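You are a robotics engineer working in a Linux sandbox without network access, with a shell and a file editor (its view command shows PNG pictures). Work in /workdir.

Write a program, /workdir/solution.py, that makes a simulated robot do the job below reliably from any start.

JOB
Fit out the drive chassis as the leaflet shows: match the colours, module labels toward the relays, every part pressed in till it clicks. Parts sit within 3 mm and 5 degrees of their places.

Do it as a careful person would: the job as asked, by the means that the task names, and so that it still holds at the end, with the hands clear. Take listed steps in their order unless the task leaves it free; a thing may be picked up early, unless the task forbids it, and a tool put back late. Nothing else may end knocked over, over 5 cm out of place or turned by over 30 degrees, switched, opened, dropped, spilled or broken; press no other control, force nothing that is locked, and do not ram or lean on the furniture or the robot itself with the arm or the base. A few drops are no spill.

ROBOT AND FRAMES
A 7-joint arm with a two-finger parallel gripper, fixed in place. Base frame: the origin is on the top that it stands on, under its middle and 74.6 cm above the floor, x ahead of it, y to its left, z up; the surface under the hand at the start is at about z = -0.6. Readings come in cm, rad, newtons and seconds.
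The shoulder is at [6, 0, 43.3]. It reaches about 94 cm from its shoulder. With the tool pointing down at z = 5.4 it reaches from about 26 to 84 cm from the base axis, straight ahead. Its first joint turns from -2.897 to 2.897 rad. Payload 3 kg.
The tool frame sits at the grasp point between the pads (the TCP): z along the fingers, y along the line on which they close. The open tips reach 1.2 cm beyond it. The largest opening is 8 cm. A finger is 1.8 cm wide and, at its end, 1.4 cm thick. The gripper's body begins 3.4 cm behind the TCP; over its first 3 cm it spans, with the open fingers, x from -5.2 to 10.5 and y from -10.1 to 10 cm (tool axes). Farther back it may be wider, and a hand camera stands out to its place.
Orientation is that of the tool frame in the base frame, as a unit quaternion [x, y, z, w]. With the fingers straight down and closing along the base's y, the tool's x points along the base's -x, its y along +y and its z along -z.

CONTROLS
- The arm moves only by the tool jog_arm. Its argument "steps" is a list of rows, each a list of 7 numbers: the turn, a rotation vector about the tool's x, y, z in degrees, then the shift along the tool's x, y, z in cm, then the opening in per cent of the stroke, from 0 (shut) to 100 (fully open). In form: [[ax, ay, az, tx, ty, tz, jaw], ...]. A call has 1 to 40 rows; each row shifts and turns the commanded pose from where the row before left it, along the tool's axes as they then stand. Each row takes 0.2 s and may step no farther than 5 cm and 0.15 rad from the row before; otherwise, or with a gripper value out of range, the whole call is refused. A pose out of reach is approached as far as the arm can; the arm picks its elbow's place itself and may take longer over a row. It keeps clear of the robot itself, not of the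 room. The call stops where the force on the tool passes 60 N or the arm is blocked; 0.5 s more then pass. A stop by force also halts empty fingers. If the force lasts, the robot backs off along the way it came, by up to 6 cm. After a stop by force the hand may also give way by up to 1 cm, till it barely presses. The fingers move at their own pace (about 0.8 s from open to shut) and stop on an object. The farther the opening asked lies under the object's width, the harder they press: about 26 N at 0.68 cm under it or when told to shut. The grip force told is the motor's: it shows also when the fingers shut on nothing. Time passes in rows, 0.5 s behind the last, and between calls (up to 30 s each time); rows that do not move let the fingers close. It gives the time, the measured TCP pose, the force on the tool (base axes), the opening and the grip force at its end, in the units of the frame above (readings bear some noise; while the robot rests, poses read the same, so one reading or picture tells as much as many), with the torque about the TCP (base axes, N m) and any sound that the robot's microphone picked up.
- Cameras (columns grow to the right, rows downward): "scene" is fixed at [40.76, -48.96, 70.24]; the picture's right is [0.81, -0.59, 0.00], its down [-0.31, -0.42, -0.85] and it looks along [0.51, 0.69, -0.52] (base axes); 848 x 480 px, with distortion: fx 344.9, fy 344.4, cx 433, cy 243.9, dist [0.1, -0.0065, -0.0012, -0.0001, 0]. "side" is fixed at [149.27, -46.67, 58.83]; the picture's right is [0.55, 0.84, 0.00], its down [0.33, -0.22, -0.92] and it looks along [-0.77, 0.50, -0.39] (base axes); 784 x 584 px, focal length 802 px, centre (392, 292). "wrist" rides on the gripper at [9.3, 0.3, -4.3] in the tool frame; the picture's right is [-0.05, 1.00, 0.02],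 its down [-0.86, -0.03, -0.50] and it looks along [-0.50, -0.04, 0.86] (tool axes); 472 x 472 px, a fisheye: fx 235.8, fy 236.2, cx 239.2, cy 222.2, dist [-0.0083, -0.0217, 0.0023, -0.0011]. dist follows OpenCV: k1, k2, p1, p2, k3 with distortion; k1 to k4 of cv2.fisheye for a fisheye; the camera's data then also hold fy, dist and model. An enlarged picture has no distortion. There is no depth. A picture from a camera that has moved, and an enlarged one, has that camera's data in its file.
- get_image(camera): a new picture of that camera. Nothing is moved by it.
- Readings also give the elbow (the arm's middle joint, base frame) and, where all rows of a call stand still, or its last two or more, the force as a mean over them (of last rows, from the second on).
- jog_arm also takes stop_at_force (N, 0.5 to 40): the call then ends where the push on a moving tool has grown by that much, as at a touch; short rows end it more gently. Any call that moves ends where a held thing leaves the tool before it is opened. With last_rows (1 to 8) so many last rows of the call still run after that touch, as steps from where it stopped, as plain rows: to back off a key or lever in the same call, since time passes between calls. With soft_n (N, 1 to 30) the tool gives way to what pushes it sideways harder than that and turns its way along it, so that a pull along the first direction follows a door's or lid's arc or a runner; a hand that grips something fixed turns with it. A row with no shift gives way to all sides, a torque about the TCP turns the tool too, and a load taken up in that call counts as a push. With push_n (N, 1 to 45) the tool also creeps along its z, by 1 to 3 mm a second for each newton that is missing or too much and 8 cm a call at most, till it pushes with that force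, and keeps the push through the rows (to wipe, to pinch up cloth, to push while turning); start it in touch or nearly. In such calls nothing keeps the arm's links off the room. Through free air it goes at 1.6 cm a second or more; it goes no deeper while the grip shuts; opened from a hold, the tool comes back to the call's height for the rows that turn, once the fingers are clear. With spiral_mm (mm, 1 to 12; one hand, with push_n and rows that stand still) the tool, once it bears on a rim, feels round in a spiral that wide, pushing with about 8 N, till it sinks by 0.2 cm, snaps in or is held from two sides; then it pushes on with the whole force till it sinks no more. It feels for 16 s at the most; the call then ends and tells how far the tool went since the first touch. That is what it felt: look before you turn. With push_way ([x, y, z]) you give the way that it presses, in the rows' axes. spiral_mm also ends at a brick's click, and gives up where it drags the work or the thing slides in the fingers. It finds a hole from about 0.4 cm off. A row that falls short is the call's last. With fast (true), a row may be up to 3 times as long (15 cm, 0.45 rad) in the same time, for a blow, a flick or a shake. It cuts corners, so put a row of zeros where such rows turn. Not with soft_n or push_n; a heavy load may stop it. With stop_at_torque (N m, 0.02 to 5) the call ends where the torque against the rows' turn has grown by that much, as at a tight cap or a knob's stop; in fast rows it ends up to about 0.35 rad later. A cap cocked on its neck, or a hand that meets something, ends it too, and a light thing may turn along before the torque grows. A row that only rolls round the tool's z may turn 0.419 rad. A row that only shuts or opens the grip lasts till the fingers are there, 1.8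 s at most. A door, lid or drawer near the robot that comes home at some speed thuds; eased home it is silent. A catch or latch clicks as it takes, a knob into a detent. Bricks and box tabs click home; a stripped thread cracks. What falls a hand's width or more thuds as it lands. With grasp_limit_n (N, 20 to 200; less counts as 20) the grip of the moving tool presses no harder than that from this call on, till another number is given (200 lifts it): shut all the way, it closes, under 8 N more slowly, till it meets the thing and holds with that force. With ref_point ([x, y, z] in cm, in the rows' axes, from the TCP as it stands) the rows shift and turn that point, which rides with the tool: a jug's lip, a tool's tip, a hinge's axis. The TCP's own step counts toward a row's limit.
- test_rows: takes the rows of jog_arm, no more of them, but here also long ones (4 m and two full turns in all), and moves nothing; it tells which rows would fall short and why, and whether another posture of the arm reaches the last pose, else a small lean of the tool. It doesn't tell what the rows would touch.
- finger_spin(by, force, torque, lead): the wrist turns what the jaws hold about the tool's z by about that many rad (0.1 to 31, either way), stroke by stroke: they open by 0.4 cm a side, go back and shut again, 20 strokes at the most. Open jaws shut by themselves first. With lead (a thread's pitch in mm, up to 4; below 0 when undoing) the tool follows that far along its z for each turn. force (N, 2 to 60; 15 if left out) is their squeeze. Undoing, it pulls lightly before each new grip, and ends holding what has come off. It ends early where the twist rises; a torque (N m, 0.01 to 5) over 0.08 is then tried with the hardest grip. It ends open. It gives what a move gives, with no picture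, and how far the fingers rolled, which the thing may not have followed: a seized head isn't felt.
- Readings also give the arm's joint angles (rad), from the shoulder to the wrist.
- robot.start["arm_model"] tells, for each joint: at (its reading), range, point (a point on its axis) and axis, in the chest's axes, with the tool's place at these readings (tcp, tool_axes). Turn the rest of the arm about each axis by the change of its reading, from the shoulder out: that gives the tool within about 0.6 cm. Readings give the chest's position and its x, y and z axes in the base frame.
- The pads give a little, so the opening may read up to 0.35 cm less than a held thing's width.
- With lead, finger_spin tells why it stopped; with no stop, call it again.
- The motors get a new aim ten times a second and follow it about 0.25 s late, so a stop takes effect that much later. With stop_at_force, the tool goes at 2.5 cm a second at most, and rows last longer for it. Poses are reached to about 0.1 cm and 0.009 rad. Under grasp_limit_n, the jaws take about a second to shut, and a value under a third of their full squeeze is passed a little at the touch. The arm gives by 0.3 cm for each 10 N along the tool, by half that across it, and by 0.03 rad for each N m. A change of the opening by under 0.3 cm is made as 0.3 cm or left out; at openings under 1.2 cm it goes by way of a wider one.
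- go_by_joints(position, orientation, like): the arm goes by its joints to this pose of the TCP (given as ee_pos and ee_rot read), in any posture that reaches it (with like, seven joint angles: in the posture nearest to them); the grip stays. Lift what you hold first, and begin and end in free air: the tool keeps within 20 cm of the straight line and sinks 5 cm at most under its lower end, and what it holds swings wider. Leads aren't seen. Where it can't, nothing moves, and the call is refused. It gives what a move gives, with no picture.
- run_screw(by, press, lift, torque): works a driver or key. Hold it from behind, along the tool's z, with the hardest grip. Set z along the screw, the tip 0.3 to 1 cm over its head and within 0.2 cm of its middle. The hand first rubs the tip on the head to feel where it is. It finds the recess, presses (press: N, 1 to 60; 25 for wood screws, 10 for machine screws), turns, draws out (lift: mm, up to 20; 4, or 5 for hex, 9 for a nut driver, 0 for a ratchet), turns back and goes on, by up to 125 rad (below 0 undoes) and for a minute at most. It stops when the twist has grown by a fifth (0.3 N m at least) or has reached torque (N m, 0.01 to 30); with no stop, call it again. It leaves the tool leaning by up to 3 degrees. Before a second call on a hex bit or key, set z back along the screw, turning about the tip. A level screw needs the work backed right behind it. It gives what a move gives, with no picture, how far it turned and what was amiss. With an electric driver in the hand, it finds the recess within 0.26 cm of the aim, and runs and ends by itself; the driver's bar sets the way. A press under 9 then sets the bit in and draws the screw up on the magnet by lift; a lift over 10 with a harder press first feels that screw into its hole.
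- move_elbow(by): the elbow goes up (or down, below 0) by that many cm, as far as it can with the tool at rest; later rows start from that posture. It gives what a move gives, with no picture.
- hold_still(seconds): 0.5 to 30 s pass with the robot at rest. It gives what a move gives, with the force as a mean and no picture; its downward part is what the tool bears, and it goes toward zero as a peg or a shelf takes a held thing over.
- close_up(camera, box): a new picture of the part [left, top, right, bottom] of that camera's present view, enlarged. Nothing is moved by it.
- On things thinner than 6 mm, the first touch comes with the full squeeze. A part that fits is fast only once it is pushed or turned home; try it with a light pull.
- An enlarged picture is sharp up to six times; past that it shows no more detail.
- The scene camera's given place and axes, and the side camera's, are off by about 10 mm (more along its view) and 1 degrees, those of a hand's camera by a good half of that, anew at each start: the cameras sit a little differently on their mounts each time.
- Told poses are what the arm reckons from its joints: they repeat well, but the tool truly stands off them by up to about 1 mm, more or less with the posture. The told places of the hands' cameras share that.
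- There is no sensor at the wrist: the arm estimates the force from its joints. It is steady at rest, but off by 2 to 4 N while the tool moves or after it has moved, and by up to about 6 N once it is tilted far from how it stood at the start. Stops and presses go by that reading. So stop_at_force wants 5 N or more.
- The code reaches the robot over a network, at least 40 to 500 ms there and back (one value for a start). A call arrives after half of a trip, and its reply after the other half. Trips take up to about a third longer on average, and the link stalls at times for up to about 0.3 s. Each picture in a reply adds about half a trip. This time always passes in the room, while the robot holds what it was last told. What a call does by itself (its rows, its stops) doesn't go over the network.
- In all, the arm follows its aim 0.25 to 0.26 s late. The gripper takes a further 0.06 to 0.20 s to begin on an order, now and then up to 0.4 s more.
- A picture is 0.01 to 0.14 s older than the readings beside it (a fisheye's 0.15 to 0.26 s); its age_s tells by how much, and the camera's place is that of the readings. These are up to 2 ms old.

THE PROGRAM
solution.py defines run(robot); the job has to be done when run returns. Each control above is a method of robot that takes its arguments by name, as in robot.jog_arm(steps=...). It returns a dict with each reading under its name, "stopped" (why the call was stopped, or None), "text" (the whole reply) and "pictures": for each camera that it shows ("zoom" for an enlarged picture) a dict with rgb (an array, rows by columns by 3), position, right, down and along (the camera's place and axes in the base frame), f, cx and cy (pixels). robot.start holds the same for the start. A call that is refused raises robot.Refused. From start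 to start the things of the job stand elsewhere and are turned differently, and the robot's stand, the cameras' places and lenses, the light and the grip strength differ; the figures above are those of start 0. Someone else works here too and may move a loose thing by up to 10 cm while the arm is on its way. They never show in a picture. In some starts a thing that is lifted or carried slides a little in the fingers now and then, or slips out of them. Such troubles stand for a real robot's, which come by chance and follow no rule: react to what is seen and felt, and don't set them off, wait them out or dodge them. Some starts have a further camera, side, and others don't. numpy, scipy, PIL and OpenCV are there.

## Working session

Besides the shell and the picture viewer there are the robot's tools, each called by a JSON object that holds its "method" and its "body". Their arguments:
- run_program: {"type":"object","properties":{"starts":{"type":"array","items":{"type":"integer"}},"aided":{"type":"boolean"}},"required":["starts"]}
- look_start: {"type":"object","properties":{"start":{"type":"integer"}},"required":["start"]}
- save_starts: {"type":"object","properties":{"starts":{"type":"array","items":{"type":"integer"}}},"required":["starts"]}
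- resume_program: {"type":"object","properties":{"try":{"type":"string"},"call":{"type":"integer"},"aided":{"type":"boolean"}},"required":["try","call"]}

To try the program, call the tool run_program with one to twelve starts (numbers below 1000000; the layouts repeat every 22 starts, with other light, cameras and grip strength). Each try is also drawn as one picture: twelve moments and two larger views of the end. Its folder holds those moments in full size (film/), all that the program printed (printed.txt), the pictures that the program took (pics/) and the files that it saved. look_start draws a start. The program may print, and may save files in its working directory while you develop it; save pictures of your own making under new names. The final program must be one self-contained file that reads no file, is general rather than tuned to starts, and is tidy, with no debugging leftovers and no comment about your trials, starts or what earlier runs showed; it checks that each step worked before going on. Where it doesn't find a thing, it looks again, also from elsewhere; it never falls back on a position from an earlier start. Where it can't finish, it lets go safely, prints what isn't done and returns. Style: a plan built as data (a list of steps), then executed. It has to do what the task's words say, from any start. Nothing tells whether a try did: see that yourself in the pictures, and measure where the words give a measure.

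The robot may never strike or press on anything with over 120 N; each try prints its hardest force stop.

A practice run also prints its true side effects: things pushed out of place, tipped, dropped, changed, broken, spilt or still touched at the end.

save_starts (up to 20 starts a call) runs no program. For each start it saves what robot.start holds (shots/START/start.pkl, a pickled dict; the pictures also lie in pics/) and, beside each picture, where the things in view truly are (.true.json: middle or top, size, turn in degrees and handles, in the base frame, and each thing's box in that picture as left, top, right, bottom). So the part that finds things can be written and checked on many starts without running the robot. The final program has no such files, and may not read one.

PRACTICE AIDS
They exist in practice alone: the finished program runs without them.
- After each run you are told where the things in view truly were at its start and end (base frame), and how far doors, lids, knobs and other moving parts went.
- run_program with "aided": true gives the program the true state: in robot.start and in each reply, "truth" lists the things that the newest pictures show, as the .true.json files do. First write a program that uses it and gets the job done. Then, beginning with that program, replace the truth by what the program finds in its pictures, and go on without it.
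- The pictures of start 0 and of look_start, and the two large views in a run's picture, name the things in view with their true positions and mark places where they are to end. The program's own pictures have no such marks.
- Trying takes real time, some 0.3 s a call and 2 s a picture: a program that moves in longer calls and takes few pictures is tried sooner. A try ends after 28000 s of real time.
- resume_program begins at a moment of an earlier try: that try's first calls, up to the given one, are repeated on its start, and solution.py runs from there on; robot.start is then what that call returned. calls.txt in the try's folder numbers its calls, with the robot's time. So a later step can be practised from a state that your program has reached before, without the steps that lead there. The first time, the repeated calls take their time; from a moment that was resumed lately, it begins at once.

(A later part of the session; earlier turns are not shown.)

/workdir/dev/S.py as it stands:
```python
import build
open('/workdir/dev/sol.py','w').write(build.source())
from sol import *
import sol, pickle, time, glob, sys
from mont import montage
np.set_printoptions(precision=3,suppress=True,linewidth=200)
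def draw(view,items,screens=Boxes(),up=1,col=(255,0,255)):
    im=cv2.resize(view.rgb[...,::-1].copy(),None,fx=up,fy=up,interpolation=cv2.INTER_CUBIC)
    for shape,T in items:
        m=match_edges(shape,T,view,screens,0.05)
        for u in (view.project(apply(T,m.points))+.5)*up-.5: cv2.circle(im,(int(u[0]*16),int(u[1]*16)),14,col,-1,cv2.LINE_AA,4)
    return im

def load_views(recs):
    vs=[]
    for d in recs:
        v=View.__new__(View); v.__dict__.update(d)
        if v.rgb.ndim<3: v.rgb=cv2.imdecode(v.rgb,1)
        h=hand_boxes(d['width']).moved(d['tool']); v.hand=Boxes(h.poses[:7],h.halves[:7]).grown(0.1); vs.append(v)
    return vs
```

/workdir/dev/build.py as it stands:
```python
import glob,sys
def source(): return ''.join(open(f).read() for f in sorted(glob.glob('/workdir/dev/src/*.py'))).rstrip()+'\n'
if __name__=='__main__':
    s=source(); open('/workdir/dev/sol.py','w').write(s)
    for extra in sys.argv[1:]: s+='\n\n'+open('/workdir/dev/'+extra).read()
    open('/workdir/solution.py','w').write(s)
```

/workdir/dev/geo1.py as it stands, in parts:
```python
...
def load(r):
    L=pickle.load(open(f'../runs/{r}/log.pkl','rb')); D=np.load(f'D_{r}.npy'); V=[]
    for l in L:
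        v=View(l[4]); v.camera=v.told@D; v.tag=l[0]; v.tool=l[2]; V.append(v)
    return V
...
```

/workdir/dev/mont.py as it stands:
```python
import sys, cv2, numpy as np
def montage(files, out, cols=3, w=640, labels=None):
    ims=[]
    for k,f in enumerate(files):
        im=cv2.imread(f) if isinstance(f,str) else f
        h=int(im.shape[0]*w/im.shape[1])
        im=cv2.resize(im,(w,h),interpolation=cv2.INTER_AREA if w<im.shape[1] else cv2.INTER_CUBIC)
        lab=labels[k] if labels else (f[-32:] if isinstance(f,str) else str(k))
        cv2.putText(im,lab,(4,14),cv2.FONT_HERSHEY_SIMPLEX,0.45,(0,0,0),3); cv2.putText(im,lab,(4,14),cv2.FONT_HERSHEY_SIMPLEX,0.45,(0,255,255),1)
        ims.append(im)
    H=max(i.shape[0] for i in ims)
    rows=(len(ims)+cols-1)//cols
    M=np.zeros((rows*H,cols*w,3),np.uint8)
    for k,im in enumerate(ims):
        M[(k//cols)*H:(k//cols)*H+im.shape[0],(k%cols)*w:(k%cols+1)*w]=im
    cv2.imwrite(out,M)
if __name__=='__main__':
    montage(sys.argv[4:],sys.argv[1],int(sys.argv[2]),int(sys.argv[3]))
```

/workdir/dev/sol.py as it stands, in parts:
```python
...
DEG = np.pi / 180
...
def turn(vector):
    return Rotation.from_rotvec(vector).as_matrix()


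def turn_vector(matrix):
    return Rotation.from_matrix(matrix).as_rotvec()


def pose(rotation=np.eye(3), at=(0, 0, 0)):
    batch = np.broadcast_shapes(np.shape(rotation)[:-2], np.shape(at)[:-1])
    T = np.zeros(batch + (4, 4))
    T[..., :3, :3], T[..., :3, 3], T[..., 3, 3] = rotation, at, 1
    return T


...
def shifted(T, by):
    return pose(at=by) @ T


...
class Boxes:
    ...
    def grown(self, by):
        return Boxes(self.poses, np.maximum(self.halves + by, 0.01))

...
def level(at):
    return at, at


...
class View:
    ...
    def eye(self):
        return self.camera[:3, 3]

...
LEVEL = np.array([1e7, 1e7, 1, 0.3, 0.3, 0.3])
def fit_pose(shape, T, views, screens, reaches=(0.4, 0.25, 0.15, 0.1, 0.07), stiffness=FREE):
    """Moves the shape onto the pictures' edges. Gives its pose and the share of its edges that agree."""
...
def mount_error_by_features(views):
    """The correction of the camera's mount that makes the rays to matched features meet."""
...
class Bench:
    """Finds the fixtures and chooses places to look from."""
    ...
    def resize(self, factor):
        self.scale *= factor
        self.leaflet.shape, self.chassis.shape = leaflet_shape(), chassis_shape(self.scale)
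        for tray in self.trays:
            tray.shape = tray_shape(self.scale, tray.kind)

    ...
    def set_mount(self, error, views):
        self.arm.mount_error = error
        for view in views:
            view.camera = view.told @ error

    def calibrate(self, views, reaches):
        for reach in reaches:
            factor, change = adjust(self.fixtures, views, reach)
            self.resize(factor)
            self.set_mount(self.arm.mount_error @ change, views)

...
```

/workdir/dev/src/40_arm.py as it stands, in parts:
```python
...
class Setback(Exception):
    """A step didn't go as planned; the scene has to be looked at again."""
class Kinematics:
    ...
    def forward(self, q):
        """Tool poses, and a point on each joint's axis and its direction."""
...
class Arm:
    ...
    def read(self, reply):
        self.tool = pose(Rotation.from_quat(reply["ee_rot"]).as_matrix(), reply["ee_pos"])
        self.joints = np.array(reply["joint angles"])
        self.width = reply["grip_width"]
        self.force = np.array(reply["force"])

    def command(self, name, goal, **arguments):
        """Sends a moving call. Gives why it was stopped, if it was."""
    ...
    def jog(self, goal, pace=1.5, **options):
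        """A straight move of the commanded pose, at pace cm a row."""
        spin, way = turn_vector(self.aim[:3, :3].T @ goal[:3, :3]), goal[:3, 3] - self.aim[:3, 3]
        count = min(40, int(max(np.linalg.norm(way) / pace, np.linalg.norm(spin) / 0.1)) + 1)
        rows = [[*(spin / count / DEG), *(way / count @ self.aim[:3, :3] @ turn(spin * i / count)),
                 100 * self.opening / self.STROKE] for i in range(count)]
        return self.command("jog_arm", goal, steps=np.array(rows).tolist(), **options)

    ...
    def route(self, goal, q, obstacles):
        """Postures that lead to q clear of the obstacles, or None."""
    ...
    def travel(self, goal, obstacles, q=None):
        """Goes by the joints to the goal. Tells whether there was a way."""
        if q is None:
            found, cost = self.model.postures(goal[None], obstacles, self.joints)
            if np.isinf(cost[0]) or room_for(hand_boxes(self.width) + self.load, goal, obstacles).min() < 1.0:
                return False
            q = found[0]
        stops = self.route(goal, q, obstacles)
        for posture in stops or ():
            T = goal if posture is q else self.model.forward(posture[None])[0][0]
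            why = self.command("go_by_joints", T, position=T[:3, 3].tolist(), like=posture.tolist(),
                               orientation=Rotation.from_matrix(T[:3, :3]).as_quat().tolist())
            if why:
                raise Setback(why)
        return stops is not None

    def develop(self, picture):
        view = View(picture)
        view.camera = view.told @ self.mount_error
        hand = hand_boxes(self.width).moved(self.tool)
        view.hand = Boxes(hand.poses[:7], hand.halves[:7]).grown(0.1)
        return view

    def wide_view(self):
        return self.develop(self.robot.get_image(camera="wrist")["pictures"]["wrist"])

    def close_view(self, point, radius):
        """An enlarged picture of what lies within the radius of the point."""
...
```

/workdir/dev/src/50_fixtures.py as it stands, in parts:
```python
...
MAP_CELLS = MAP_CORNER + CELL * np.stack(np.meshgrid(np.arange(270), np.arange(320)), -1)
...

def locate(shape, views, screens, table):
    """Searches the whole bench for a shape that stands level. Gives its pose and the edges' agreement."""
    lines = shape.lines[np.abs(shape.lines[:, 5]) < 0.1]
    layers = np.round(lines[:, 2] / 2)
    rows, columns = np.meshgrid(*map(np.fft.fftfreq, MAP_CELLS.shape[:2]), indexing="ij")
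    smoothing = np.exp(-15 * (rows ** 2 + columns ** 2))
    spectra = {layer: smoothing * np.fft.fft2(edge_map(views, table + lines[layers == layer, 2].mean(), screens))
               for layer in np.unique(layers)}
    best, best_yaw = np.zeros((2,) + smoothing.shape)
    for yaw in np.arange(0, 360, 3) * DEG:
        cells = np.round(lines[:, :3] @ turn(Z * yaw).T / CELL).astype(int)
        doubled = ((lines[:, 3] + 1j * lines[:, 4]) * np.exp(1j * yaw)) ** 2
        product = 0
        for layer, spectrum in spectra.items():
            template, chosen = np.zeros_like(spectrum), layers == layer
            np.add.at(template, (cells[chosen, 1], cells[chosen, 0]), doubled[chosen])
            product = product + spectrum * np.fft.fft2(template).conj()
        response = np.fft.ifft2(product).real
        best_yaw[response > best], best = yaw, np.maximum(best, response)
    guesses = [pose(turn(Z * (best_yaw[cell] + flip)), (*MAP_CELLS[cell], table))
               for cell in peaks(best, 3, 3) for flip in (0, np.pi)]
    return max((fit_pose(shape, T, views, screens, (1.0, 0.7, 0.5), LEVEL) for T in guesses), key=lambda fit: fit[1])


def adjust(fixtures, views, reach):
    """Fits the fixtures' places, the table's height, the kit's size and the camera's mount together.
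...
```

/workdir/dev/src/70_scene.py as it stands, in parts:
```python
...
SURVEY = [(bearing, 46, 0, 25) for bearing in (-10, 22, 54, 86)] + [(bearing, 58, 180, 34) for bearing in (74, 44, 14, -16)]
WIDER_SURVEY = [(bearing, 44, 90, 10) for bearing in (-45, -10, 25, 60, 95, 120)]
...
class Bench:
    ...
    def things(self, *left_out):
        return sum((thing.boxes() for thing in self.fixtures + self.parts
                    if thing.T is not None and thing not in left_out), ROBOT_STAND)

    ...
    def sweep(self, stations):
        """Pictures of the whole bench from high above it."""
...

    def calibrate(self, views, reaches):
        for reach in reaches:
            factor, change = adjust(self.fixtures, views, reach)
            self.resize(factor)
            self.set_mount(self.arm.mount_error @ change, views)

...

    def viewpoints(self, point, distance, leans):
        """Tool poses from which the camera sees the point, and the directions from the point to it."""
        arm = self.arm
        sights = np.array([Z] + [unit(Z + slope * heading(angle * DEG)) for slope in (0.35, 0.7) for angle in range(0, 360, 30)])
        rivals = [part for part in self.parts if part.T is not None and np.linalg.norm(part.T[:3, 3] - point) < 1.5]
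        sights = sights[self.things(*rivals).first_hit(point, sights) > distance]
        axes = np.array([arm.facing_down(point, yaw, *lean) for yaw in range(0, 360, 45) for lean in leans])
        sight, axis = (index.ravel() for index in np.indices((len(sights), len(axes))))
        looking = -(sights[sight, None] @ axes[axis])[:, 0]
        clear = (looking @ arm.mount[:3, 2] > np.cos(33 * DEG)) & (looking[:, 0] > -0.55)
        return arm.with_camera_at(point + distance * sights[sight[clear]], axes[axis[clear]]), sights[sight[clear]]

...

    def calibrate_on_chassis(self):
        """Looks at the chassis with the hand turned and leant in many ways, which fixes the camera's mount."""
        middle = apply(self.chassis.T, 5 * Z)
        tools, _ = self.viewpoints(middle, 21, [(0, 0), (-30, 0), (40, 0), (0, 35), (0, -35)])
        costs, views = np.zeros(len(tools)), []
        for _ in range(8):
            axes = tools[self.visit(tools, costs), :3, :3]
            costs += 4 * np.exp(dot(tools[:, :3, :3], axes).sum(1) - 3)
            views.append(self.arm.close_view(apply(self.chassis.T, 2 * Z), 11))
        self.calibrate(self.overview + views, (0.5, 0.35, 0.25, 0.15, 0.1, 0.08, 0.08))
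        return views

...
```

{"method": "run_program", "body": {"starts": [111,113,114,115,116,117,118,119,122,125,129,131], "aided": true}}

```text
start 111: the program ran to its end; ended at 266 s after 194 calls; force stops 0; side effects: none; picture: runs/010_start111/film.png
truly, at the start (base frame, cm): drive chassis middle [56.5, 22.2, 1.7], turned 154.0 degrees; white power module middle [43.8, -13.1, 0.7], turned 132.0 degrees; orange drive module middle [70.2, 4.9, 2.4], turned -80.0 degrees; yellow drive module middle [67.0, -11.2, 3.5], turned 101.0 degrees; teal drive module middle [42.0, -4.6, 0.7], turned 135.0 degrees; white terminal plug middle [63.0, 52.1, 0.2], turned -141.0 degrees; orange terminal plug middle [55.4, 54.0, 1.9], turned 99.0 degrees; yellow terminal plug middle [49.8, 46.8, 1.9], turned -77.0 degrees; teal terminal plug middle [65.2, 45.0, 0.2], turned 129.0 degrees; plug-in relay middle [51.1, 41.2, 2.6], turned -77.0 degrees; plug-in relay middle [48.4, 52.4, 2.6], turned -77.0 degrees; plug-in relay middle [37.7, 32.7, 0.5], turned 178.0 degrees; red flat fuse middle [33.0, 55.8, -0.1], turned -50.0 degrees; blue flat fuse middle [42.1, 44.0, 2.0], turned -77.0 degrees; clock battery middle [38.0, 53.1, 3.0], turned -34.0 degrees; drive chassis leaflet middle [25.5, 16.3, 12.7], turned 105.0 degrees
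truly, at the end (base frame, cm): drive chassis middle [56.5, 22.2, 1.7], turned 154.0 degrees; white power module middle [43.8, -13.1, 0.7], turned 132.0 degrees; orange drive module middle [70.2, 4.9, 2.4], turned -80.0 degrees; yellow drive module middle [67.0, -11.2, 3.5], turned 101.0 degrees; teal drive module middle [42.0, -4.6, 0.7], turned 135.0 degrees; white terminal plug middle [63.0, 52.1, 0.2], turned -141.0 degrees; orange terminal plug middle [55.4, 54.0, 1.9], turned 99.0 degrees; yellow terminal plug middle [49.8, 46.8, 1.9], turned -77.0 degrees; teal terminal plug middle [65.2, 45.0, 0.2], turned 129.0 degrees; plug-in relay middle [51.1, 41.2, 2.6], turned -77.0 degrees; plug-in relay middle [48.4, 52.4, 2.6], turned -77.0 degrees; plug-in relay middle [37.7, 32.7, 0.5], turned 178.0 degrees; red flat fuse middle [33.0, 55.8, -0.1], turned -50.0 degrees; blue flat fuse middle [42.1, 44.0, 2.0], turned -77.0 degrees; clock battery middle [38.0, 53.1, 3.0], turned -34.0 degrees; chassis plug board middle [48.4, 46.4, 0.4], turned 103.0 degrees
-0.54 0.9571 86
14 209 15

start 113: the program ran to its end; ended at 245 s after 192 calls; force stops 0; side effects: none; picture: runs/010_start113/film.png
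truly, at the start (base frame, cm): drive chassis middle [34.3, 43.7, 1.3], turned 133.0 degrees; white power module middle [50.5, 28.0, 3.1], turned 137.0 degrees; orange drive module middle [48.4, 14.0, 3.1], turned 137.0 degrees; yellow drive module middle [55.2, 40.9, 0.4], turned -18.0 degrees; teal drive module middle [42.6, 19.4, 3.1], turned 137.0 degrees; white terminal plug middle [33.9, 61.4, -0.1], turned 43.0 degrees; orange terminal plug middle [29.1, 65.0, -0.1], turned -34.0 degrees; yellow terminal plug middle [16.7, 59.8, 1.6], turned 138.0 degrees; teal terminal plug middle [25.8, 60.6, 1.6], turned -47.0 degrees; plug-in relay middle [20.6, 55.7, 2.3], turned -47.0 degrees; plug-in relay middle [6.7, 66.5, 0.2], turned 21.0 degrees; plug-in relay middle [13.0, 42.2, 0.2], turned 156.0 degrees; red flat fuse middle [9.4, 43.4, -0.4], turned -71.0 degrees; blue flat fuse middle [-1.5, 57.9, -0.4], turned 55.0 degrees; clock battery middle [8.4, 59.6, 2.7], turned 54.0 degrees; drive chassis leaflet middle [20.4, 18.0, 12.4], turned 131.0 degrees
truly, at the end (base frame, cm): drive chassis middle [34.3, 43.7, 1.3], turned 133.0 degrees; white power module middle [50.5, 28.0, 3.1], turned 137.0 degrees; orange drive module middle [48.4, 14.0, 3.1], turned 137.0 degrees; yellow drive module middle [55.2, 40.9, 0.4], turned -18.0 degrees; teal drive module middle [42.6, 19.4, 3.1], turned 137.0 degrees; white terminal plug middle [33.9, 61.4, -0.1], turned 43.0 degrees; orange terminal plug middle [29.1, 65.0, -0.1], turned -34.0 degrees; yellow terminal plug middle [16.7, 59.8, 1.6], turned 138.0 degrees; teal terminal plug middle [25.8, 60.6, 1.6], turned -47.0 degrees; plug-in relay middle [20.6, 55.7, 2.3], turned -47.0 degrees; plug-in relay middle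 [6.7, 66.5, 0.2], turned 21.0 degrees; plug-in relay middle [13.0, 42.2, 0.2], turned 156.0 degrees; red flat fuse middle [9.4, 43.4, -0.4], turned -71.0 degrees; blue flat fuse middle [-1.5, 57.9, -0.4], turned 55.0 degrees; clock battery middle [8.4, 59.6, 2.7], turned 54.0 degrees; chassis plug board middle [15.7, 58.9, 0.1], turned 133.0 degrees
-0.44 0.9458 86
14 197 15

start 114: the program ran to its end; ended at 257 s after 191 calls; force stops 0; side effects: none; picture: runs/010_start114/film.png
truly, at the start (base frame, cm): drive chassis middle [52.6, 19.7, 1.3], turned 111.0 degrees; white power module middle [43.6, -21.5, 0.3], turned -77.0 degrees; orange drive module middle [57.7, -17.2, 0.3], turned -114.0 degrees; yellow drive module middle [69.7, 3.6, 0.3], turned -121.0 degrees; teal drive module middle [39.4, 5.0, 0.9], turned 120.0 degrees; white terminal plug middle [54.9, 36.4, -0.2], turned -92.0 degrees; orange terminal plug middle [60.6, 49.4, -0.2], turned -122.0 degrees; yellow terminal plug middle [49.0, 32.9, -0.2], turned 4.0 degrees; teal terminal plug middle [58.8, 44.5, -0.2], turned -166.0 degrees; plug-in relay middle [46.9, 40.4, 2.2], turned -79.0 degrees; plug-in relay middle [40.4, 56.8, 0.1], turned -148.0 degrees; plug-in relay middle [38.3, 32.6, 0.1], turned 177.0 degrees; red flat fuse middle [28.7, 51.0, -0.5], turned 30.0 degrees; blue flat fuse middle [31.1, 40.1, -0.5], turned -74.0 degrees; clock battery middle [38.6, 51.2, 2.6], turned 118.0 degrees; chassis module board middle [54.3, -4.3, 0.0], turned 101.0 degrees
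truly, at the end (base frame, cm): drive chassis middle [52.6, 19.7, 1.3], turned 111.0 degrees; white power module middle [43.6, -21.5, 0.3], turned -77.0 degrees; orange drive module middle [57.7, -17.2, 0.3], turned -114.0 degrees; yellow drive module middle [69.7, 3.6, 0.3], turned -121.0 degrees; teal drive module middle [39.4, 5.0, 0.9], turned 120.0 degrees; white terminal plug middle [54.9, 36.4, -0.2], turned -92.0 degrees; orange terminal plug middle [60.6, 49.4, -0.2], turned -122.0 degrees; yellow terminal plug middle [49.0, 32.9, -0.2], turned 4.0 degrees; teal terminal plug middle [58.8, 44.5, -0.2], turned -166.0 degrees; plug-in relay middle [46.9, 40.4, 2.2], turned -79.0 degrees; plug-in relay middle [40.4, 56.8, 0.1], turned -148.0 degrees; plug-in relay middle [38.3, 32.6, 0.1], turned 177.0 degrees; red flat fuse middle [28.7, 51.0, -0.5], turned 30.0 degrees; blue flat fuse middle [31.1, 40.1, -0.5], turned -74.0 degrees; clock battery middle [38.6, 51.2, 2.6], turned 118.0 degrees; chassis plug board middle [44.4, 45.8, 0.0], turned 101.0 degrees
-0.95 0.9604 81
14 194 14

start 115: the program ran to its end; ended at 73 s after 67 calls; force stops 0; side effects: none; picture: runs/010_start115/film.png
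truly, at the start (base frame, cm): drive chassis middle [57.1, 26.4, 1.7], turned 22.0 degrees; white power module middle [36.3, -12.5, 0.7], turned 35.0 degrees; orange drive module middle [73.7, 8.3, 0.7], turned 93.0 degrees; yellow drive module middle [63.8, -4.1, 3.6], turned 102.0 degrees; teal drive module middle [48.9, -17.2, 0.7], turned -138.0 degrees; white terminal plug middle [60.0, 59.8, 0.2], turned -136.0 degrees; orange terminal plug middle [63.5, 52.3, 0.2], turned 71.0 degrees; yellow terminal plug middle [48.7, 47.4, 1.9], turned -78.0 degrees; teal terminal plug middle [65.4, 49.1, 0.2], turned -82.0 degrees; plug-in relay middle [49.9, 41.5, 2.7], turned -73.0 degrees; plug-in relay middle [47.5, 53.2, 2.7], turned -78.0 degrees; plug-in relay middle [41.7, 39.8, 2.7], turned -78.0 degrees; red flat fuse middle [30.5, 45.2, -0.1], turned -176.0 degrees; blue flat fuse middle [40.7, 44.7, 2.0], turned -78.0 degrees; clock battery middle [39.7, 50.7, 3.0], turned 23.0 degrees; drive chassis leaflet middle [25.3, 17.9, 12.6], turned 104.0 degrees
truly, at the end (base frame, cm): drive chassis middle [57.1, 26.4, 1.7], turned 22.0 degrees; white power module middle [36.3, -12.5, 0.7], turned 35.0 degrees; orange drive module middle [73.7, 8.3, 0.7], turned 93.0 degrees; yellow drive module middle [63.8, -4.1, 3.6], turned 102.0 degrees; teal drive module middle [48.9, -17.2, 0.7], turned -138.0 degrees; white terminal plug middle [60.0, 59.8, 0.2], turned -136.0 degrees; orange terminal plug middle [63.5, 52.3, 0.2], turned 71.0 degrees; yellow terminal plug middle [48.7, 47.4, 1.9], turned -78.0 degrees; teal terminal plug middle [65.4, 49.1, 0.2], turned -82.0 degrees; plug-in relay middle [49.9, 41.5, 2.7], turned -73.0 degrees; plug-in relay middle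 [47.5, 53.2, 2.7], turned -78.0 degrees; plug-in relay middle [41.7, 39.8, 2.7], turned -78.0 degrees; red flat fuse middle [30.5, 45.2, -0.1], turned -176.0 degrees; blue flat fuse middle [40.7, 44.7, 2.0], turned -78.0 degrees; clock battery middle [39.7, 50.7, 3.0], turned 23.0 degrees
le "solution.py", line 665, in travel
    why = self.command("go_by_joints", T, position=T[:3, 3].tolist(), like=posture.tolist(),
                       orientation=Rotation.from_matrix(T[:3, :3]).as_quat().tolist())
  File "solution.py", line 601, in command
    raise Setback(f"a move was refused: {refusal}") from None
<run_path>.Setback: a move was refused: it found no way there; nothing moved

0 83 8

start 116: the program ran to its end; ended at 248 s after 191 calls; force stops 0; side effects: none; picture: runs/010_start116/film.png
truly, at the start (base frame, cm): drive chassis middle [48.5, 33.2, 2.2], turned 116.0 degrees; white power module middle [57.0, 0.5, 4.0], turned 138.0 degrees; orange drive module middle [67.7, 21.7, 1.2], turned -39.0 degrees; yellow drive module middle [68.9, -3.2, 1.2], turned -73.0 degrees; teal drive module middle [48.4, -6.0, 1.2], turned -127.0 degrees; white terminal plug middle [40.5, 56.1, 2.4], turned 124.0 degrees; orange terminal plug middle [29.4, 63.3, 0.8], turned -163.0 degrees; yellow terminal plug middle [34.2, 52.5, 2.4], turned -60.0 degrees; teal terminal plug middle [50.4, 56.2, 0.8], turned -144.0 degrees; plug-in relay middle [37.1, 47.5, 3.2], turned 115.0 degrees; plug-in relay middle [31.4, 57.5, 3.2], turned -60.0 degrees; plug-in relay middle [23.1, 39.6, 1.0], turned -50.0 degrees; red flat fuse middle [13.0, 58.0, 0.5], turned -46.0 degrees; blue flat fuse middle [18.2, 47.9, 0.5], turned -145.0 degrees; clock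 battery middle [21.1, 54.1, 3.5], turned -75.0 degrees; drive chassis leaflet middle [21.4, 17.3, 13.2], turned 120.0 degrees
truly, at the end (base frame, cm): drive chassis middle [48.5, 33.2, 2.2], turned 116.0 degrees; white power module middle [57.0, 0.5, 4.0], turned 138.0 degrees; orange drive module middle [67.7, 21.7, 1.2], turned -39.0 degrees; yellow drive module middle [68.9, -3.2, 1.2], turned -73.0 degrees; teal drive module middle [48.4, -6.0, 1.2], turned -127.0 degrees; white terminal plug middle [40.5, 56.1, 2.4], turned 124.0 degrees; orange terminal plug middle [29.4, 63.3, 0.8], turned -163.0 degrees; yellow terminal plug middle [34.2, 52.5, 2.4], turned -60.0 degrees; teal terminal plug middle [50.4, 56.2, 0.8], turned -144.0 degrees; plug-in relay middle [37.1, 47.5, 3.2], turned 115.0 degrees; plug-in relay middle [31.4, 57.5, 3.2], turned -60.0 degrees; plug-in relay middle [23.1, 39.6, 1.0], turned -50.0 degrees; red flat fuse middle [13.0, 58.0, 0.5], turned -46.0 degrees; blue flat fuse middle [18.2, 47.9, 0.5], turned -145.0 degrees; clock battery middle [21.1, 54.1, 3.5], turned -75.0 degrees; chassis plug board middle [33.0, 51.8, 0.9], turned 120.0 degrees
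-0.0 0.962 87
14 204 15

start 117: the program ran to its end; ended at 260 s after 194 calls; force stops 0; side effects: none; picture: runs/010_start117/film.png
truly, at the start (base frame, cm): drive chassis middle [46.8, 37.7, 1.7], turned -144.0 degrees; white power module middle [46.9, 14.7, 3.5], turned 127.0 degrees; orange drive module middle [67.6, 26.6, 0.7], turned 115.0 degrees; yellow drive module middle [61.3, 15.6, 3.5], turned 127.0 degrees; teal drive module middle [51.8, 8.3, 3.5], turned 127.0 degrees; white terminal plug middle [41.8, 59.6, 0.2], turned -23.0 degrees; orange terminal plug middle [36.8, 68.9, 0.2], turned 140.0 degrees; yellow terminal plug middle [26.9, 56.6, 1.9], turned -55.0 degrees; teal terminal plug middle [38.6, 63.1, 0.2], turned -26.0 degrees; plug-in relay middle [30.3, 51.9, 2.6], turned -55.0 degrees; plug-in relay middle [18.9, 64.5, 0.5], turned -145.0 degrees; plug-in relay middle [23.6, 47.2, 2.6], turned 131.0 degrees; red flat fuse middle [9.1, 55.0, 0.0], turned 27.0 degrees; blue flat fuse middle [30.8, 44.7, 0.0], turned 32.0 degrees; clock battery middle [14.4, 57.1, 3.0], turned -117.0 degrees; chassis plug board middle [25.7, 55.8, 0.4], turned 125.0 degrees
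truly, at the end (base frame, cm): drive chassis middle [46.8, 37.7, 1.7], turned -144.0 degrees; white power module middle [46.9, 14.7, 3.5], turned 127.0 degrees; orange drive module middle [67.6, 26.6, 0.7], turned 115.0 degrees; yellow drive module middle [61.3, 15.6, 3.5], turned 127.0 degrees; teal drive module middle [51.8, 8.3, 3.5], turned 127.0 degrees; white terminal plug middle [41.8, 59.6, 0.2], turned -23.0 degrees; orange terminal plug middle [36.8, 68.9, 0.2], turned 140.0 degrees; yellow terminal plug middle [26.9, 56.6, 1.9], turned -55.0 degrees; teal terminal plug middle [38.6, 63.1, 0.2], turned -26.0 degrees; plug-in relay middle [30.3, 51.9, 2.6], turned -55.0 degrees; plug-in relay middle [18.9, 64.5, 0.5], turned -145.0 degrees; plug-in relay middle [23.6, 47.2, 2.6], turned 131.0 degrees; red flat fuse middle [9.1, 55.0, 0.0], turned 27.0 degrees; blue flat fuse middle [30.8, 44.7, 0.0], turned 32.0 degrees; clock battery middle [14.4, 57.1, 3.0], turned -117.0 degrees; chassis plug board middle [25.7, 55.8, 0.4], turned 125.0 degrees
-0.52 0.959 83
14 191 15

start 118: the program ran to its end; ended at 261 s after 192 calls; force stops 0; side effects: none; picture: runs/010_start118/film.png
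truly, at the start (base frame, cm): drive chassis middle [58.7, 5.7, 1.9], turned 176.0 degrees; white power module middle [41.0, -17.9, 3.7], turned 70.0 degrees; orange drive module middle [54.9, -14.3, 3.7], turned 70.0 degrees; yellow drive module middle [67.2, -17.6, 0.9], turned 47.0 degrees; teal drive module middle [34.7, -25.1, 2.7], turned -109.0 degrees; white terminal plug middle [74.3, 18.6, 0.5], turned 83.0 degrees; orange terminal plug middle [78.0, 30.3, 0.5], turned -101.0 degrees; yellow terminal plug middle [63.1, 33.1, 2.1], turned -102.0 degrees; teal terminal plug middle [61.7, 19.9, 0.5], turned 58.0 degrees; plug-in relay middle [62.0, 27.5, 2.9], turned -102.0 degrees; plug-in relay middle [64.3, 38.8, 2.9], turned 75.0 degrees; plug-in relay middle [45.2, 25.4, 0.7], turned -80.0 degrees; red flat fuse middle [45.6, 29.3, 0.2], turned -90.0 degrees; blue flat fuse middle [73.7, 47.9, 0.2], turned 46.0 degrees; clock battery middle [57.5, 42.6, 3.2], turned 124.0 degrees; drive chassis leaflet middle [29.4, 12.7, 12.9], turned 78.0 degrees
truly, at the end (base frame, cm): drive chassis middle [58.7, 5.7, 1.9], turned 176.0 degrees; white power module middle [41.0, -17.9, 3.7], turned 70.0 degrees; orange drive module middle [54.9, -14.3, 3.7], turned 70.0 degrees; yellow drive module middle [67.2, -17.6, 0.9], turned 47.0 degrees; teal drive module middle [34.7, -25.1, 2.7], turned -109.0 degrees; white terminal plug middle [74.3, 18.6, 0.5], turned 83.0 degrees; orange terminal plug middle [78.0, 30.3, 0.5], turned -101.0 degrees; yellow terminal plug middle [63.1, 33.1, 2.1], turned -102.0 degrees; teal terminal plug middle [61.7, 19.9, 0.5], turned 58.0 degrees; plug-in relay middle [62.0, 27.5, 2.9], turned -102.0 degrees; plug-in relay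 middle [64.3, 38.8, 2.9], turned 75.0 degrees; plug-in relay middle [45.2, 25.4, 0.7], turned -80.0 degrees; red flat fuse middle [45.6, 29.3, 0.2], turned -90.0 degrees; blue flat fuse middle [73.7, 47.9, 0.2], turned 46.0 degrees; clock battery middle [57.5, 42.6, 3.2], turned 124.0 degrees; chassis plug board middle [61.7, 33.4, 0.6], turned 78.0 degrees
0.17 0.9649 86
14 204 15

start 119: the program ran to its end; ended at 268 s after 193 calls; force stops 0; side effects: none; picture: runs/010_start119/film.png
truly, at the start (base frame, cm): drive chassis middle [37.0, 47.0, 1.6], turned 133.0 degrees; white power module middle [46.6, 25.6, 3.5], turned 127.0 degrees; orange drive module middle [56.3, 32.8, 3.5], turned 127.0 degrees; yellow drive module middle [50.9, 39.7, 2.4], turned -49.0 degrees; teal drive module middle [51.5, 19.1, 3.5], turned 127.0 degrees; white terminal plug middle [28.3, 71.9, 0.2], turned 65.0 degrees; orange terminal plug middle [24.6, 76.4, 0.2], turned 91.0 degrees; yellow terminal plug middle [15.2, 62.0, 1.9], turned -39.0 degrees; teal terminal plug middle [24.3, 64.0, 1.9], turned -39.0 degrees; plug-in relay middle [24.6, 54.4, 0.4], turned 8.0 degrees; plug-in relay middle [10.7, 65.6, 2.6], turned -39.0 degrees; plug-in relay middle [14.6, 51.9, 2.6], turned -39.0 degrees; red flat fuse middle [7.4, 57.7, 1.9], turned 141.0 degrees; blue flat fuse middle [1.8, 52.7, -0.1], turned -23.0 degrees; clock battery middle [4.9, 59.2, 2.9], turned -73.0 degrees; chassis module board middle [53.9, 25.9, 0.4], turned 127.0 degrees
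truly, at the end (base frame, cm): drive chassis middle [37.0, 47.0, 1.6], turned 133.0 degrees; white power module middle [46.6, 25.6, 3.5], turned 127.0 degrees; orange drive module middle [56.3, 32.8, 3.5], turned 127.0 degrees; yellow drive module middle [50.9, 39.7, 2.4], turned -49.0 degrees; teal drive module middle [51.5, 19.1, 3.5], turned 127.0 degrees; white terminal plug middle [28.3, 71.9, 0.2], turned 65.0 degrees; orange terminal plug middle [24.6, 76.4, 0.2], turned 91.0 degrees; yellow terminal plug middle [15.2, 62.0, 1.9], turned -39.0 degrees; teal terminal plug middle [24.3, 64.0, 1.9], turned -39.0 degrees; plug-in relay middle [24.6, 54.4, 0.4], turned 8.0 degrees; plug-in relay middle [10.7, 65.6, 2.6], turned -39.0 degrees; plug-in relay middle [14.6, 51.9, 2.6], turned -39.0 degrees; red flat fuse middle [7.4, 57.7, 1.9], turned 141.0 degrees; blue flat fuse middle [1.8, 52.7, -0.1], turned -23.0 degrees; clock battery middle [4.9, 59.2, 2.9], turned -73.0 degrees; chassis plug board middle [14.3, 60.9, 0.4], turned 141.0 degrees
-0.85 0.9679 83
14 193 15

start 122: the program ran to its end; ended at 70 s after 67 calls; force stops 0; side effects: none; picture: runs/010_start122/film.png
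truly, at the start (base frame, cm): drive chassis middle [40.7, 43.4, 1.9], turned 124.0 degrees; white power module middle [51.0, 13.2, 3.7], turned 116.0 degrees; orange drive module middle [61.4, 39.2, 0.9], turned 49.0 degrees; yellow drive module middle [61.8, 18.4, 3.7], turned 116.0 degrees; teal drive module middle [37.4, 18.8, 2.0], turned -143.0 degrees; white terminal plug middle [40.3, 71.6, 0.4], turned -165.0 degrees; orange terminal plug middle [27.9, 79.6, 0.4], turned 165.0 degrees; yellow terminal plug middle [23.1, 62.9, 2.1], turned -64.0 degrees; teal terminal plug middle [38.6, 60.3, 0.4], turned 146.0 degrees; plug-in relay middle [30.9, 53.8, 0.7], turned -127.0 degrees; plug-in relay middle [17.3, 72.9, 0.7], turned 19.0 degrees; plug-in relay middle [18.2, 47.0, 0.7], turned -36.0 degrees; red flat fuse middle [14.2, 62.4, 2.2], turned -64.0 degrees; blue flat fuse middle [-1.1, 51.1, 0.1], turned 2.0 degrees; clock battery middle [11.5, 64.4, 3.2], turned -160.0 degrees; chassis plug board middle [21.8, 62.3, 0.6], turned 116.0 degrees
truly, at the end (base frame, cm): drive chassis middle [40.7, 43.4, 1.9], turned 124.0 degrees; white power module middle [51.0, 13.2, 3.7], turned 116.0 degrees; orange drive module middle [61.4, 39.2, 0.9], turned 49.0 degrees; yellow drive module middle [61.8, 18.4, 3.7], turned 116.0 degrees; teal drive module middle [37.4, 18.8, 2.0], turned -143.0 degrees; white terminal plug middle [40.3, 71.6, 0.4], turned -165.0 degrees; orange terminal plug middle [27.9, 79.6, 0.4], turned 165.0 degrees; yellow terminal plug middle [23.1, 62.9, 2.1], turned -64.0 degrees; teal terminal plug middle [38.6, 60.3, 0.4], turned 146.0 degrees; plug-in relay middle [30.9, 53.8, 0.7], turned -127.0 degrees; plug-in relay middle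 [17.3, 72.9, 0.7], turned 19.0 degrees; plug-in relay middle [18.2, 47.0, 0.7], turned -36.0 degrees; red flat fuse middle [14.2, 62.4, 2.2], turned -64.0 degrees; blue flat fuse middle [-1.1, 51.1, 0.1], turned 2.0 degrees; clock battery middle [11.5, 64.4, 3.2], turned -160.0 degrees
le "solution.py", line 665, in travel
    why = self.command("go_by_joints", T, position=T[:3, 3].tolist(), like=posture.tolist(),
                       orientation=Rotation.from_matrix(T[:3, :3]).as_quat().tolist())
  File "solution.py", line 601, in command
    raise Setback(f"a move was refused: {refusal}") from None
<run_path>.Setback: a move was refused: it found no way there; nothing moved

0 80 8

start 125: the program ran to its end; ended at 73 s after 67 calls; force stops 0; side effects: none; picture: runs/010_start125/film.png
truly, at the start (base frame, cm): drive chassis middle [55.2, 15.0, 2.3], turned -163.0 degrees; white power module middle [47.6, -23.0, 3.7], turned 180.0 degrees; orange drive module middle [73.1, -4.1, 1.9], turned -21.0 degrees; yellow drive module middle [66.2, 4.4, 1.3], turned -87.0 degrees; teal drive module middle [38.3, -11.9, 2.5], turned -176.0 degrees; white terminal plug middle [64.9, 31.4, 0.8], turned 180.0 degrees; orange terminal plug middle [67.6, 34.3, 0.8], turned -105.0 degrees; yellow terminal plug middle [50.3, 37.9, 2.5], turned -83.0 degrees; teal terminal plug middle [63.1, 41.6, 0.8], turned -173.0 degrees; plug-in relay middle [51.1, 31.9, 3.3], turned -78.0 degrees; plug-in relay middle [49.5, 43.8, 3.3], turned -83.0 degrees; plug-in relay middle [35.2, 27.2, 1.1], turned 116.0 degrees; red flat fuse middle [38.5, 53.0, 0.5], turned 40.0 degrees; blue flat fuse middle [27.8, 39.1, 0.5], turned 168.0 degrees; clock battery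 middle [39.2, 44.8, 3.7], turned -140.0 degrees; drive chassis leaflet middle [25.4, 5.3, 13.3], turned 96.0 degrees
truly, at the end (base frame, cm): drive chassis middle [55.2, 15.0, 2.3], turned -163.0 degrees; white power module middle [47.6, -23.0, 3.7], turned 180.0 degrees; orange drive module middle [73.1, -4.1, 1.9], turned -21.0 degrees; yellow drive module middle [66.2, 4.4, 1.3], turned -87.0 degrees; teal drive module middle [38.3, -11.9, 2.5], turned -176.0 degrees; white terminal plug middle [64.9, 31.4, 0.8], turned 180.0 degrees; orange terminal plug middle [67.6, 34.3, 0.8], turned -105.0 degrees; yellow terminal plug middle [50.3, 37.9, 2.5], turned -83.0 degrees; teal terminal plug middle [63.1, 41.6, 0.8], turned -173.0 degrees; plug-in relay middle [51.1, 31.9, 3.3], turned -78.0 degrees; plug-in relay middle [49.5, 43.8, 3.3], turned -83.0 degrees; plug-in relay middle [35.2, 27.2, 1.1], turned 116.0 degrees; red flat fuse middle [38.5, 53.0, 0.5], turned 40.0 degrees; blue flat fuse middle [27.8, 39.1, 0.5], turned 168.0 degrees; clock battery middle [39.2, 44.8, 3.7], turned -140.0 degrees
le "solution.py", line 665, in travel
    why = self.command("go_by_joints", T, position=T[:3, 3].tolist(), like=posture.tolist(),
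                       orientation=Rotation.from_matrix(T[:3, :3]).as_quat().tolist())
  File "solution.py", line 601, in command
    raise Setback(f"a move was refused: {refusal}") from None
<run_path>.Setback: a move was refused: it found no way there; nothing moved

0 82 8

start 129: the program ran to its end; ended at 279 s after 200 calls; force stops 0; side effects: none; picture: runs/010_start129/film.png
truly, at the start (base frame, cm): drive chassis middle [52.5, 30.8, 1.9], turned -127.0 degrees; white power module middle [80.3, 43.1, 3.2], turned -118.0 degrees; orange drive module middle [70.8, 44.2, 3.8], turned -120.0 degrees; yellow drive module middle [48.1, 52.8, 1.0], turned -25.0 degrees; teal drive module middle [60.4, 50.1, 3.8], turned -120.0 degrees; white terminal plug middle [24.0, 15.2, 0.5], turned -35.0 degrees; orange terminal plug middle [33.8, 25.0, 0.5], turned -154.0 degrees; yellow terminal plug middle [35.9, 10.5, 2.2], turned -112.0 degrees; teal terminal plug middle [30.3, 28.3, 0.5], turned 173.0 degrees; plug-in relay middle [45.3, 19.3, 0.8], turned -29.0 degrees; plug-in relay middle [33.6, 5.1, 2.9], turned 67.0 degrees; plug-in relay middle [47.2, -4.6, 0.8], turned 51.0 degrees; red flat fuse middle [43.2, -6.9, 0.2], turned 73.0 degrees; blue flat fuse middle [38.1, -5.1, 0.2], turned -113.0 degrees; clock battery middle [41.2, 2.9, 3.3], turned -19.0 degrees; drive chassis leaflet middle [70.0, 10.1, 13.0], turned -127.0 degrees
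truly, at the end (base frame, cm): drive chassis middle [52.5, 30.8, 1.9], turned -127.0 degrees; white power module middle [80.3, 43.1, 3.2], turned -118.0 degrees; orange drive module middle [70.8, 44.2, 3.8], turned -120.0 degrees; yellow drive module middle [48.1, 52.8, 1.0], turned -25.0 degrees; teal drive module middle [60.4, 50.1, 3.8], turned -120.0 degrees; white terminal plug middle [24.0, 15.2, 0.5], turned -35.0 degrees; orange terminal plug middle [33.8, 25.0, 0.5], turned -154.0 degrees; yellow terminal plug middle [35.9, 10.5, 2.2], turned -112.0 degrees; teal terminal plug middle [30.3, 28.3, 0.5], turned 173.0 degrees; plug-in relay middle [45.3, 19.3, 0.8], turned -29.0 degrees; plug-in relay middle [33.6, 5.1, 2.9], turned 67.0 degrees; plug-in relay middle [47.2, -4.6, 0.8], turned 51.0 degrees; red flat fuse middle [43.2, -6.9, 0.2], turned 73.0 degrees; blue flat fuse middle [38.1, -5.1, 0.2], turned -113.0 degrees; clock battery middle [41.2, 2.9, 3.3], turned -19.0 degrees; chassis module board middle [67.6, 50.7, 0.7], turned -120.0 degrees
-0.31 0.9697 81
14 200 15

start 131: the program ran to its end; ended at 262 s after 192 calls; force stops 0; side effects: none; picture: runs/010_start131/film.png
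truly, at the start (base frame, cm): drive chassis middle [57.3, 27.0, 1.9], turned 0.0 degrees; white power module middle [47.8, -6.8, 3.7], turned 102.0 degrees; orange drive module middle [55.5, 10.9, 1.6], turned 97.0 degrees; yellow drive module middle [70.5, 4.6, 1.0], turned 110.0 degrees; teal drive module middle [46.2, 0.8, 3.7], turned 102.0 degrees; white terminal plug middle [61.8, 61.9, 0.5], turned -21.0 degrees; orange terminal plug middle [57.9, 39.7, 0.5], turned -88.0 degrees; yellow terminal plug middle [54.1, 50.4, 2.1], turned -90.0 degrees; teal terminal plug middle [66.8, 50.7, 0.5], turned -168.0 degrees; plug-in relay middle [54.1, 44.8, 2.8], turned -90.0 degrees; plug-in relay middle [54.0, 56.0, 2.8], turned -90.0 degrees; plug-in relay middle [46.2, 44.8, 2.8], turned -90.0 degrees; red flat fuse middle [38.8, 41.0, 0.2], turned 96.0 degrees; blue flat fuse middle [38.5, 44.6, 0.2], turned -103.0 degrees; clock battery middle [47.2, 57.0, 3.2], turned 109.0 degrees; chassis module board middle [52.7, -1.8, 0.7], turned 102.0 degrees
truly, at the end (base frame, cm): drive chassis middle [57.3, 27.0, 1.9], turned 0.0 degrees; white power module middle [47.8, -6.8, 3.7], turned 102.0 degrees; orange drive module middle [55.5, 10.9, 1.6], turned 97.0 degrees; yellow drive module middle [70.5, 4.6, 1.0], turned 110.0 degrees; teal drive module middle [46.2, 0.8, 3.7], turned 102.0 degrees; white terminal plug middle [61.8, 61.9, 0.5], turned -21.0 degrees; orange terminal plug middle [57.9, 39.7, 0.5], turned -88.0 degrees; yellow terminal plug middle [54.1, 50.4, 2.1], turned -90.0 degrees; teal terminal plug middle [66.8, 50.7, 0.5], turned -168.0 degrees; plug-in relay middle [54.1, 44.8, 2.8], turned -90.0 degrees; plug-in relay middle [54.0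, 56.0, 2.8], turned -90.0 degrees; plug-in relay middle [46.2, 44.8, 2.8], turned -90.0 degrees; red flat fuse middle [38.8, 41.0, 0.2], turned 96.0 degrees; blue flat fuse middle [38.5, 44.6, 0.2], turned -103.0 degrees; clock battery middle [47.2, 57.0, 3.2], turned 109.0 degrees; chassis plug board middle [52.7, 50.4, 0.7], turned 90.0 degrees
-0.84 0.9291 89
14 212 15
```

```bash
cd /workdir/dev
cat >> S.py <<'EOF'

RUNS={int(r.split('start')[1]):r for r in sorted(glob.glob('/workdir/runs/*')) if glob.glob(r+'/data.pkl')}
def data(k): return pickle.load(open(RUNS[k]+'/data.pkl','rb'))
def true_table(d): return np.median([t['foot_top_z'][0] for t in d['truth'] if 'chassis' in t['name']])
def true_scale(d): return np.mean([t['size'][0]/24 for t in d['truth'] if t['name']=='drive chassis'])
class FakeArm: mount_error=np.eye(4)
EOF
cat > t2.py <<'EOF'
from S import *
for k in map(int,sys.argv[1:]):
    d=data(k); b=Bench(FakeArm()); b.overview=vs=load_views(d['survey']); cs=load_views(d['chassis'])
    print(k,'true',true_table(d),round(true_scale(d),4),[int(np.degrees(np.arccos(-v.tool[2,2]))) for v in cs])
    D=mount_error_by_features(vs); print(' sift',turn_vector(D[:3,:3])/DEG,D[:3,3])
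    D=mount_error_by_features(vs+cs); print(' sift+',turn_vector(D[:3,:3])/DEG,D[:3,3])
    D=mount_error_by_features(cs); print(' siftc',turn_vector(D[:3,:3])/DEG,D[:3,3])
    Ts,s,D=d['fix']; b.resize(s/b.scale); b.set_mount(D,vs+cs)
    for t,T in zip(b.fixtures,Ts): t.T=T
    for it in range(4):
        D=b.arm.mount_error; print(' ',round(b.table,2),round(b.scale,4),turn_vector(D[:3,:3])/DEG,D[:3,3])
        b.calibrate(vs+cs if it<2 else cs,(.3,.3,.2,.15,.1,.08))
montage([draw(v,[(th.shape,th.T) for th in b.fixtures]) for v in cs],'../pics/m1.png',4,472)
EOF
python3 t2.py 110 113 118 131
```

```text
110 true -0.6 0.9667 [0, 0, 40, 40, 30, 30, 35, 34]
 sift [-0.27   0.218 -0.237] [-0.142 -0.277  0.223]
 sift+ [-0.275  0.243 -0.221] [-0.194 -0.317  0.84 ]
 siftc [-0.346  0.281 -0.206] [-0.216 -0.351  0.821]
  -0.62 0.9677 [-0.273  0.246 -0.236] [-0.199 -0.321  0.826]
  -0.62 0.9677 [-0.273  0.245 -0.236] [-0.198 -0.321  0.826]
  -0.62 0.9677 [-0.273  0.245 -0.236] [-0.198 -0.321  0.826]
  -0.63 0.9684 [-0.251  0.244 -0.232] [-0.198 -0.309  0.816]
113 true -0.8 0.9458 [0, 0, 34, 34, 35, 39, 39, 35]
 sift [0.012 0.202 0.264] [ 0.142  0.233 -0.861]
 sift+ [0.024 0.215 0.239] [0.172 0.089 0.264]
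 siftc [ 0.247 -0.114  0.198] [0.309 0.184 0.276]
  -0.44 0.9458 [-0.044  0.19   0.256] [ 0.179  0.065 -0.13 ]
  -0.8 0.946 [0.034 0.241 0.254] [0.143 0.094 0.252]
  -0.8 0.946 [0.034 0.241 0.254] [0.143 0.094 0.252]
  -0.8 0.9457 [0.011 0.203 0.23 ] [0.162 0.085 0.252]
118 true -0.3 0.9625 [0, 0, 35, 34, 34, 34, 40, 39]
 sift [ 0.701 -0.343 -0.346] [-0.015  0.006 -0.935]
 sift+ [ 0.661 -0.343 -0.326] [ 0.033 -0.081  0.225]
 siftc [ 0.67  -0.308 -0.31 ] [ 0.016 -0.08   0.226]
  0.17 0.9649 [ 0.505 -0.37  -0.318] [ 0.029 -0.208 -0.292]
  -0.31 0.9641 [ 0.651 -0.338 -0.314] [ 0.027 -0.088  0.214]
  -0.31 0.9641 [ 0.651 -0.338 -0.314] [ 0.027 -0.088  0.214]
  -0.29 0.9627 [ 0.662 -0.337 -0.329] [ 0.031 -0.082  0.22 ]
131 true -0.2 0.9292 [0, 0, 34, 35, 34, 34, 39, 39]
 sift [-0.125 -0.522 -0.086] [ 0.011  0.21  -0.066]
 sift+ [-0.107 -0.538 -0.08 ] [ 0.031  0.266 -1.1  ]
 siftc [-0.011 -0.496  0.092] [-0.01   0.305 -1.09 ]
  -0.84 0.9291 [ 0.117 -0.489 -0.046] [-0.02   0.453 -0.563]
  -0.75 0.9289 [ 0.096 -0.51  -0.064] [-0.001  0.435 -0.652]
  -0.27 0.9281 [-0.105 -0.496 -0.008] [-0.005  0.261 -1.108]
  -0.25 0.9274 [-0.103 -0.44   0.04 ] [-0.033  0.263 -1.11 ]
```

```bash
cd /workdir/dev
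python3 - <<'EOF'
import re
p='src/70_scene.py'; s=open(p).read()
a=s.index("    def calibrate(self, views, reaches):"); b=s.index("    def viewpoints(")
s=s[:a]+'''    def place_fixtures(self, views):
        """Calibrates the camera on the views and finds the fixtures in them. Tells whether all were found."""
        self.set_mount(mount_error_by_features(views), views)
        for thing in self.fixtures:
            screens = self.things(thing).grown(0.3)
            guesses = locate(thing.shape, views, screens) if thing.T is None else [thing.T]
            T, agreement = max((fit_pose(thing.shape, T, views, screens, (1.0, 0.7, 0.5), LEVEL) for T in guesses),
                               key=lambda fit: fit[1])
            thing.T = T if agreement > 0.7 else None
        if any(thing.T is None for thing in self.fixtures):
            return False
        for thing in self.fixtures:
            thing.T[2, 3] = self.trays[0].T[2, 3]
        for reach in (0.4, 0.3, 0.25, 0.2, 0.15, 0.12, 0.1, 0.08):
            factor, change = adjust(self.fixtures, views, reach)
            self.resize(factor)
            self.set_mount(self.arm.mount_error @ change, views)
        return True

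    def find_fixtures(self):
        self.arm.jog(shifted(self.arm.aim, Z * max(0, 42 - self.arm.tool[2, 3])), 4)
        for stations in (SURVEY, WIDER_SURVEY):
            self.overview += self.sweep(stations)
            if self.place_fixtures(self.overview) and self.place_fixtures(self.overview + self.chassis_views()):
                return
        raise Setback("didn't find the " + ", ".join(thing.name for thing in self.fixtures if thing.T is None))

'''+s[b:]
s=s.replace("def calibrate_on_chassis(self):","def chassis_views(self):").replace("        self.calibrate(self.overview + views, (0.5, 0.35, 0.25, 0.15, 0.1, 0.08, 0.08))\n","")
open(p,'w').write(s)
p='src/50_fixtures.py'; s=open(p).read()
s=s.replace('''def locate(shape, views, screens, table):
    """Searches the whole bench for a shape that stands level. Gives its pose and the edges' agreement."""''','''def locate(shape, views, screens, table=-0.5):
    """Searches the whole bench for a shape that stands level. Gives its likeliest rough poses."""''')
s=s.replace('''    guesses = [pose(turn(Z * (best_yaw[cell] + flip)), (*MAP_CELLS[cell], table))
               for cell in peaks(best, 3, 3) for flip in (0, np.pi)]
    return max((fit_pose(shape, T, views, screens, (1.0, 0.7, 0.5), LEVEL) for T in guesses), key=lambda fit: fit[1])
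''','''    return [pose(turn(Z * (best_yaw[cell] + flip)), (*MAP_CELLS[cell], table))
            for cell in peaks(best, 3, 3) for flip in (0, np.pi)]
''')
open(p,'w').write(s)
p='src/40_arm.py'; s=open(p).read()
a=s.index("        stops = self.route(goal, q, obstacles)"); b=s.index("    def develop(")
s=s[:a]+'''        stops = self.route(goal, q, obstacles)
        for posture in stops or ():
            self.swing(posture, goal if posture is q else None)
        return stops is not None

    def swing(self, q, goal=None):
        """A move by the joints, in legs short enough for the arm to take the direct way."""
        start = self.joints
        legs = int(np.abs(q - start).max() / 1.5) + 1
        postures = np.linspace(start, q, legs + 1)[1:]
        tools = self.model.forward(postures)[0]
        if goal is not None:
            tools[-1] = goal
        for T, posture in zip(tools, postures):
            why = self.command("go_by_joints", T, position=T[:3, 3].tolist(), like=posture.tolist(),
                               orientation=Rotation.from_matrix(T[:3, :3]).as_quat().tolist())
            if why:
                raise Setback(why)

'''+s[b:]
open(p,'w').write(s)
EOF
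for k in 115 122 125; do tail -n 4 ../runs/010_start$k/calls.txt | cut -c1-400; done
cat > t3.py <<'EOF'
from S import *
ims=[];lab=[]
for k in (112,113,114,116,118,129,131):
    d=data(k); P=sorted(d['parts'],key=lambda p:p[0]['name'][::-1])
    for x,vs in P: ims.append(load_views(vs[:1])[0].rgb[...,::-1].copy()); lab.append(str(k))
montage(ims,'../pics/m1.png',14,140,lab)
EOF
python3 t3.py
```

```text
63 71.8 s hold_still
64 72.1 s get_image
65 72.5 s close_up
66 72.9 s close_up
63 68.5 s hold_still
64 68.7 s get_image
65 69.0 s close_up
66 69.3 s close_up
63 71.5 s hold_still
64 71.8 s get_image
65 72.1 s close_up
66 72.5 s close_up
```

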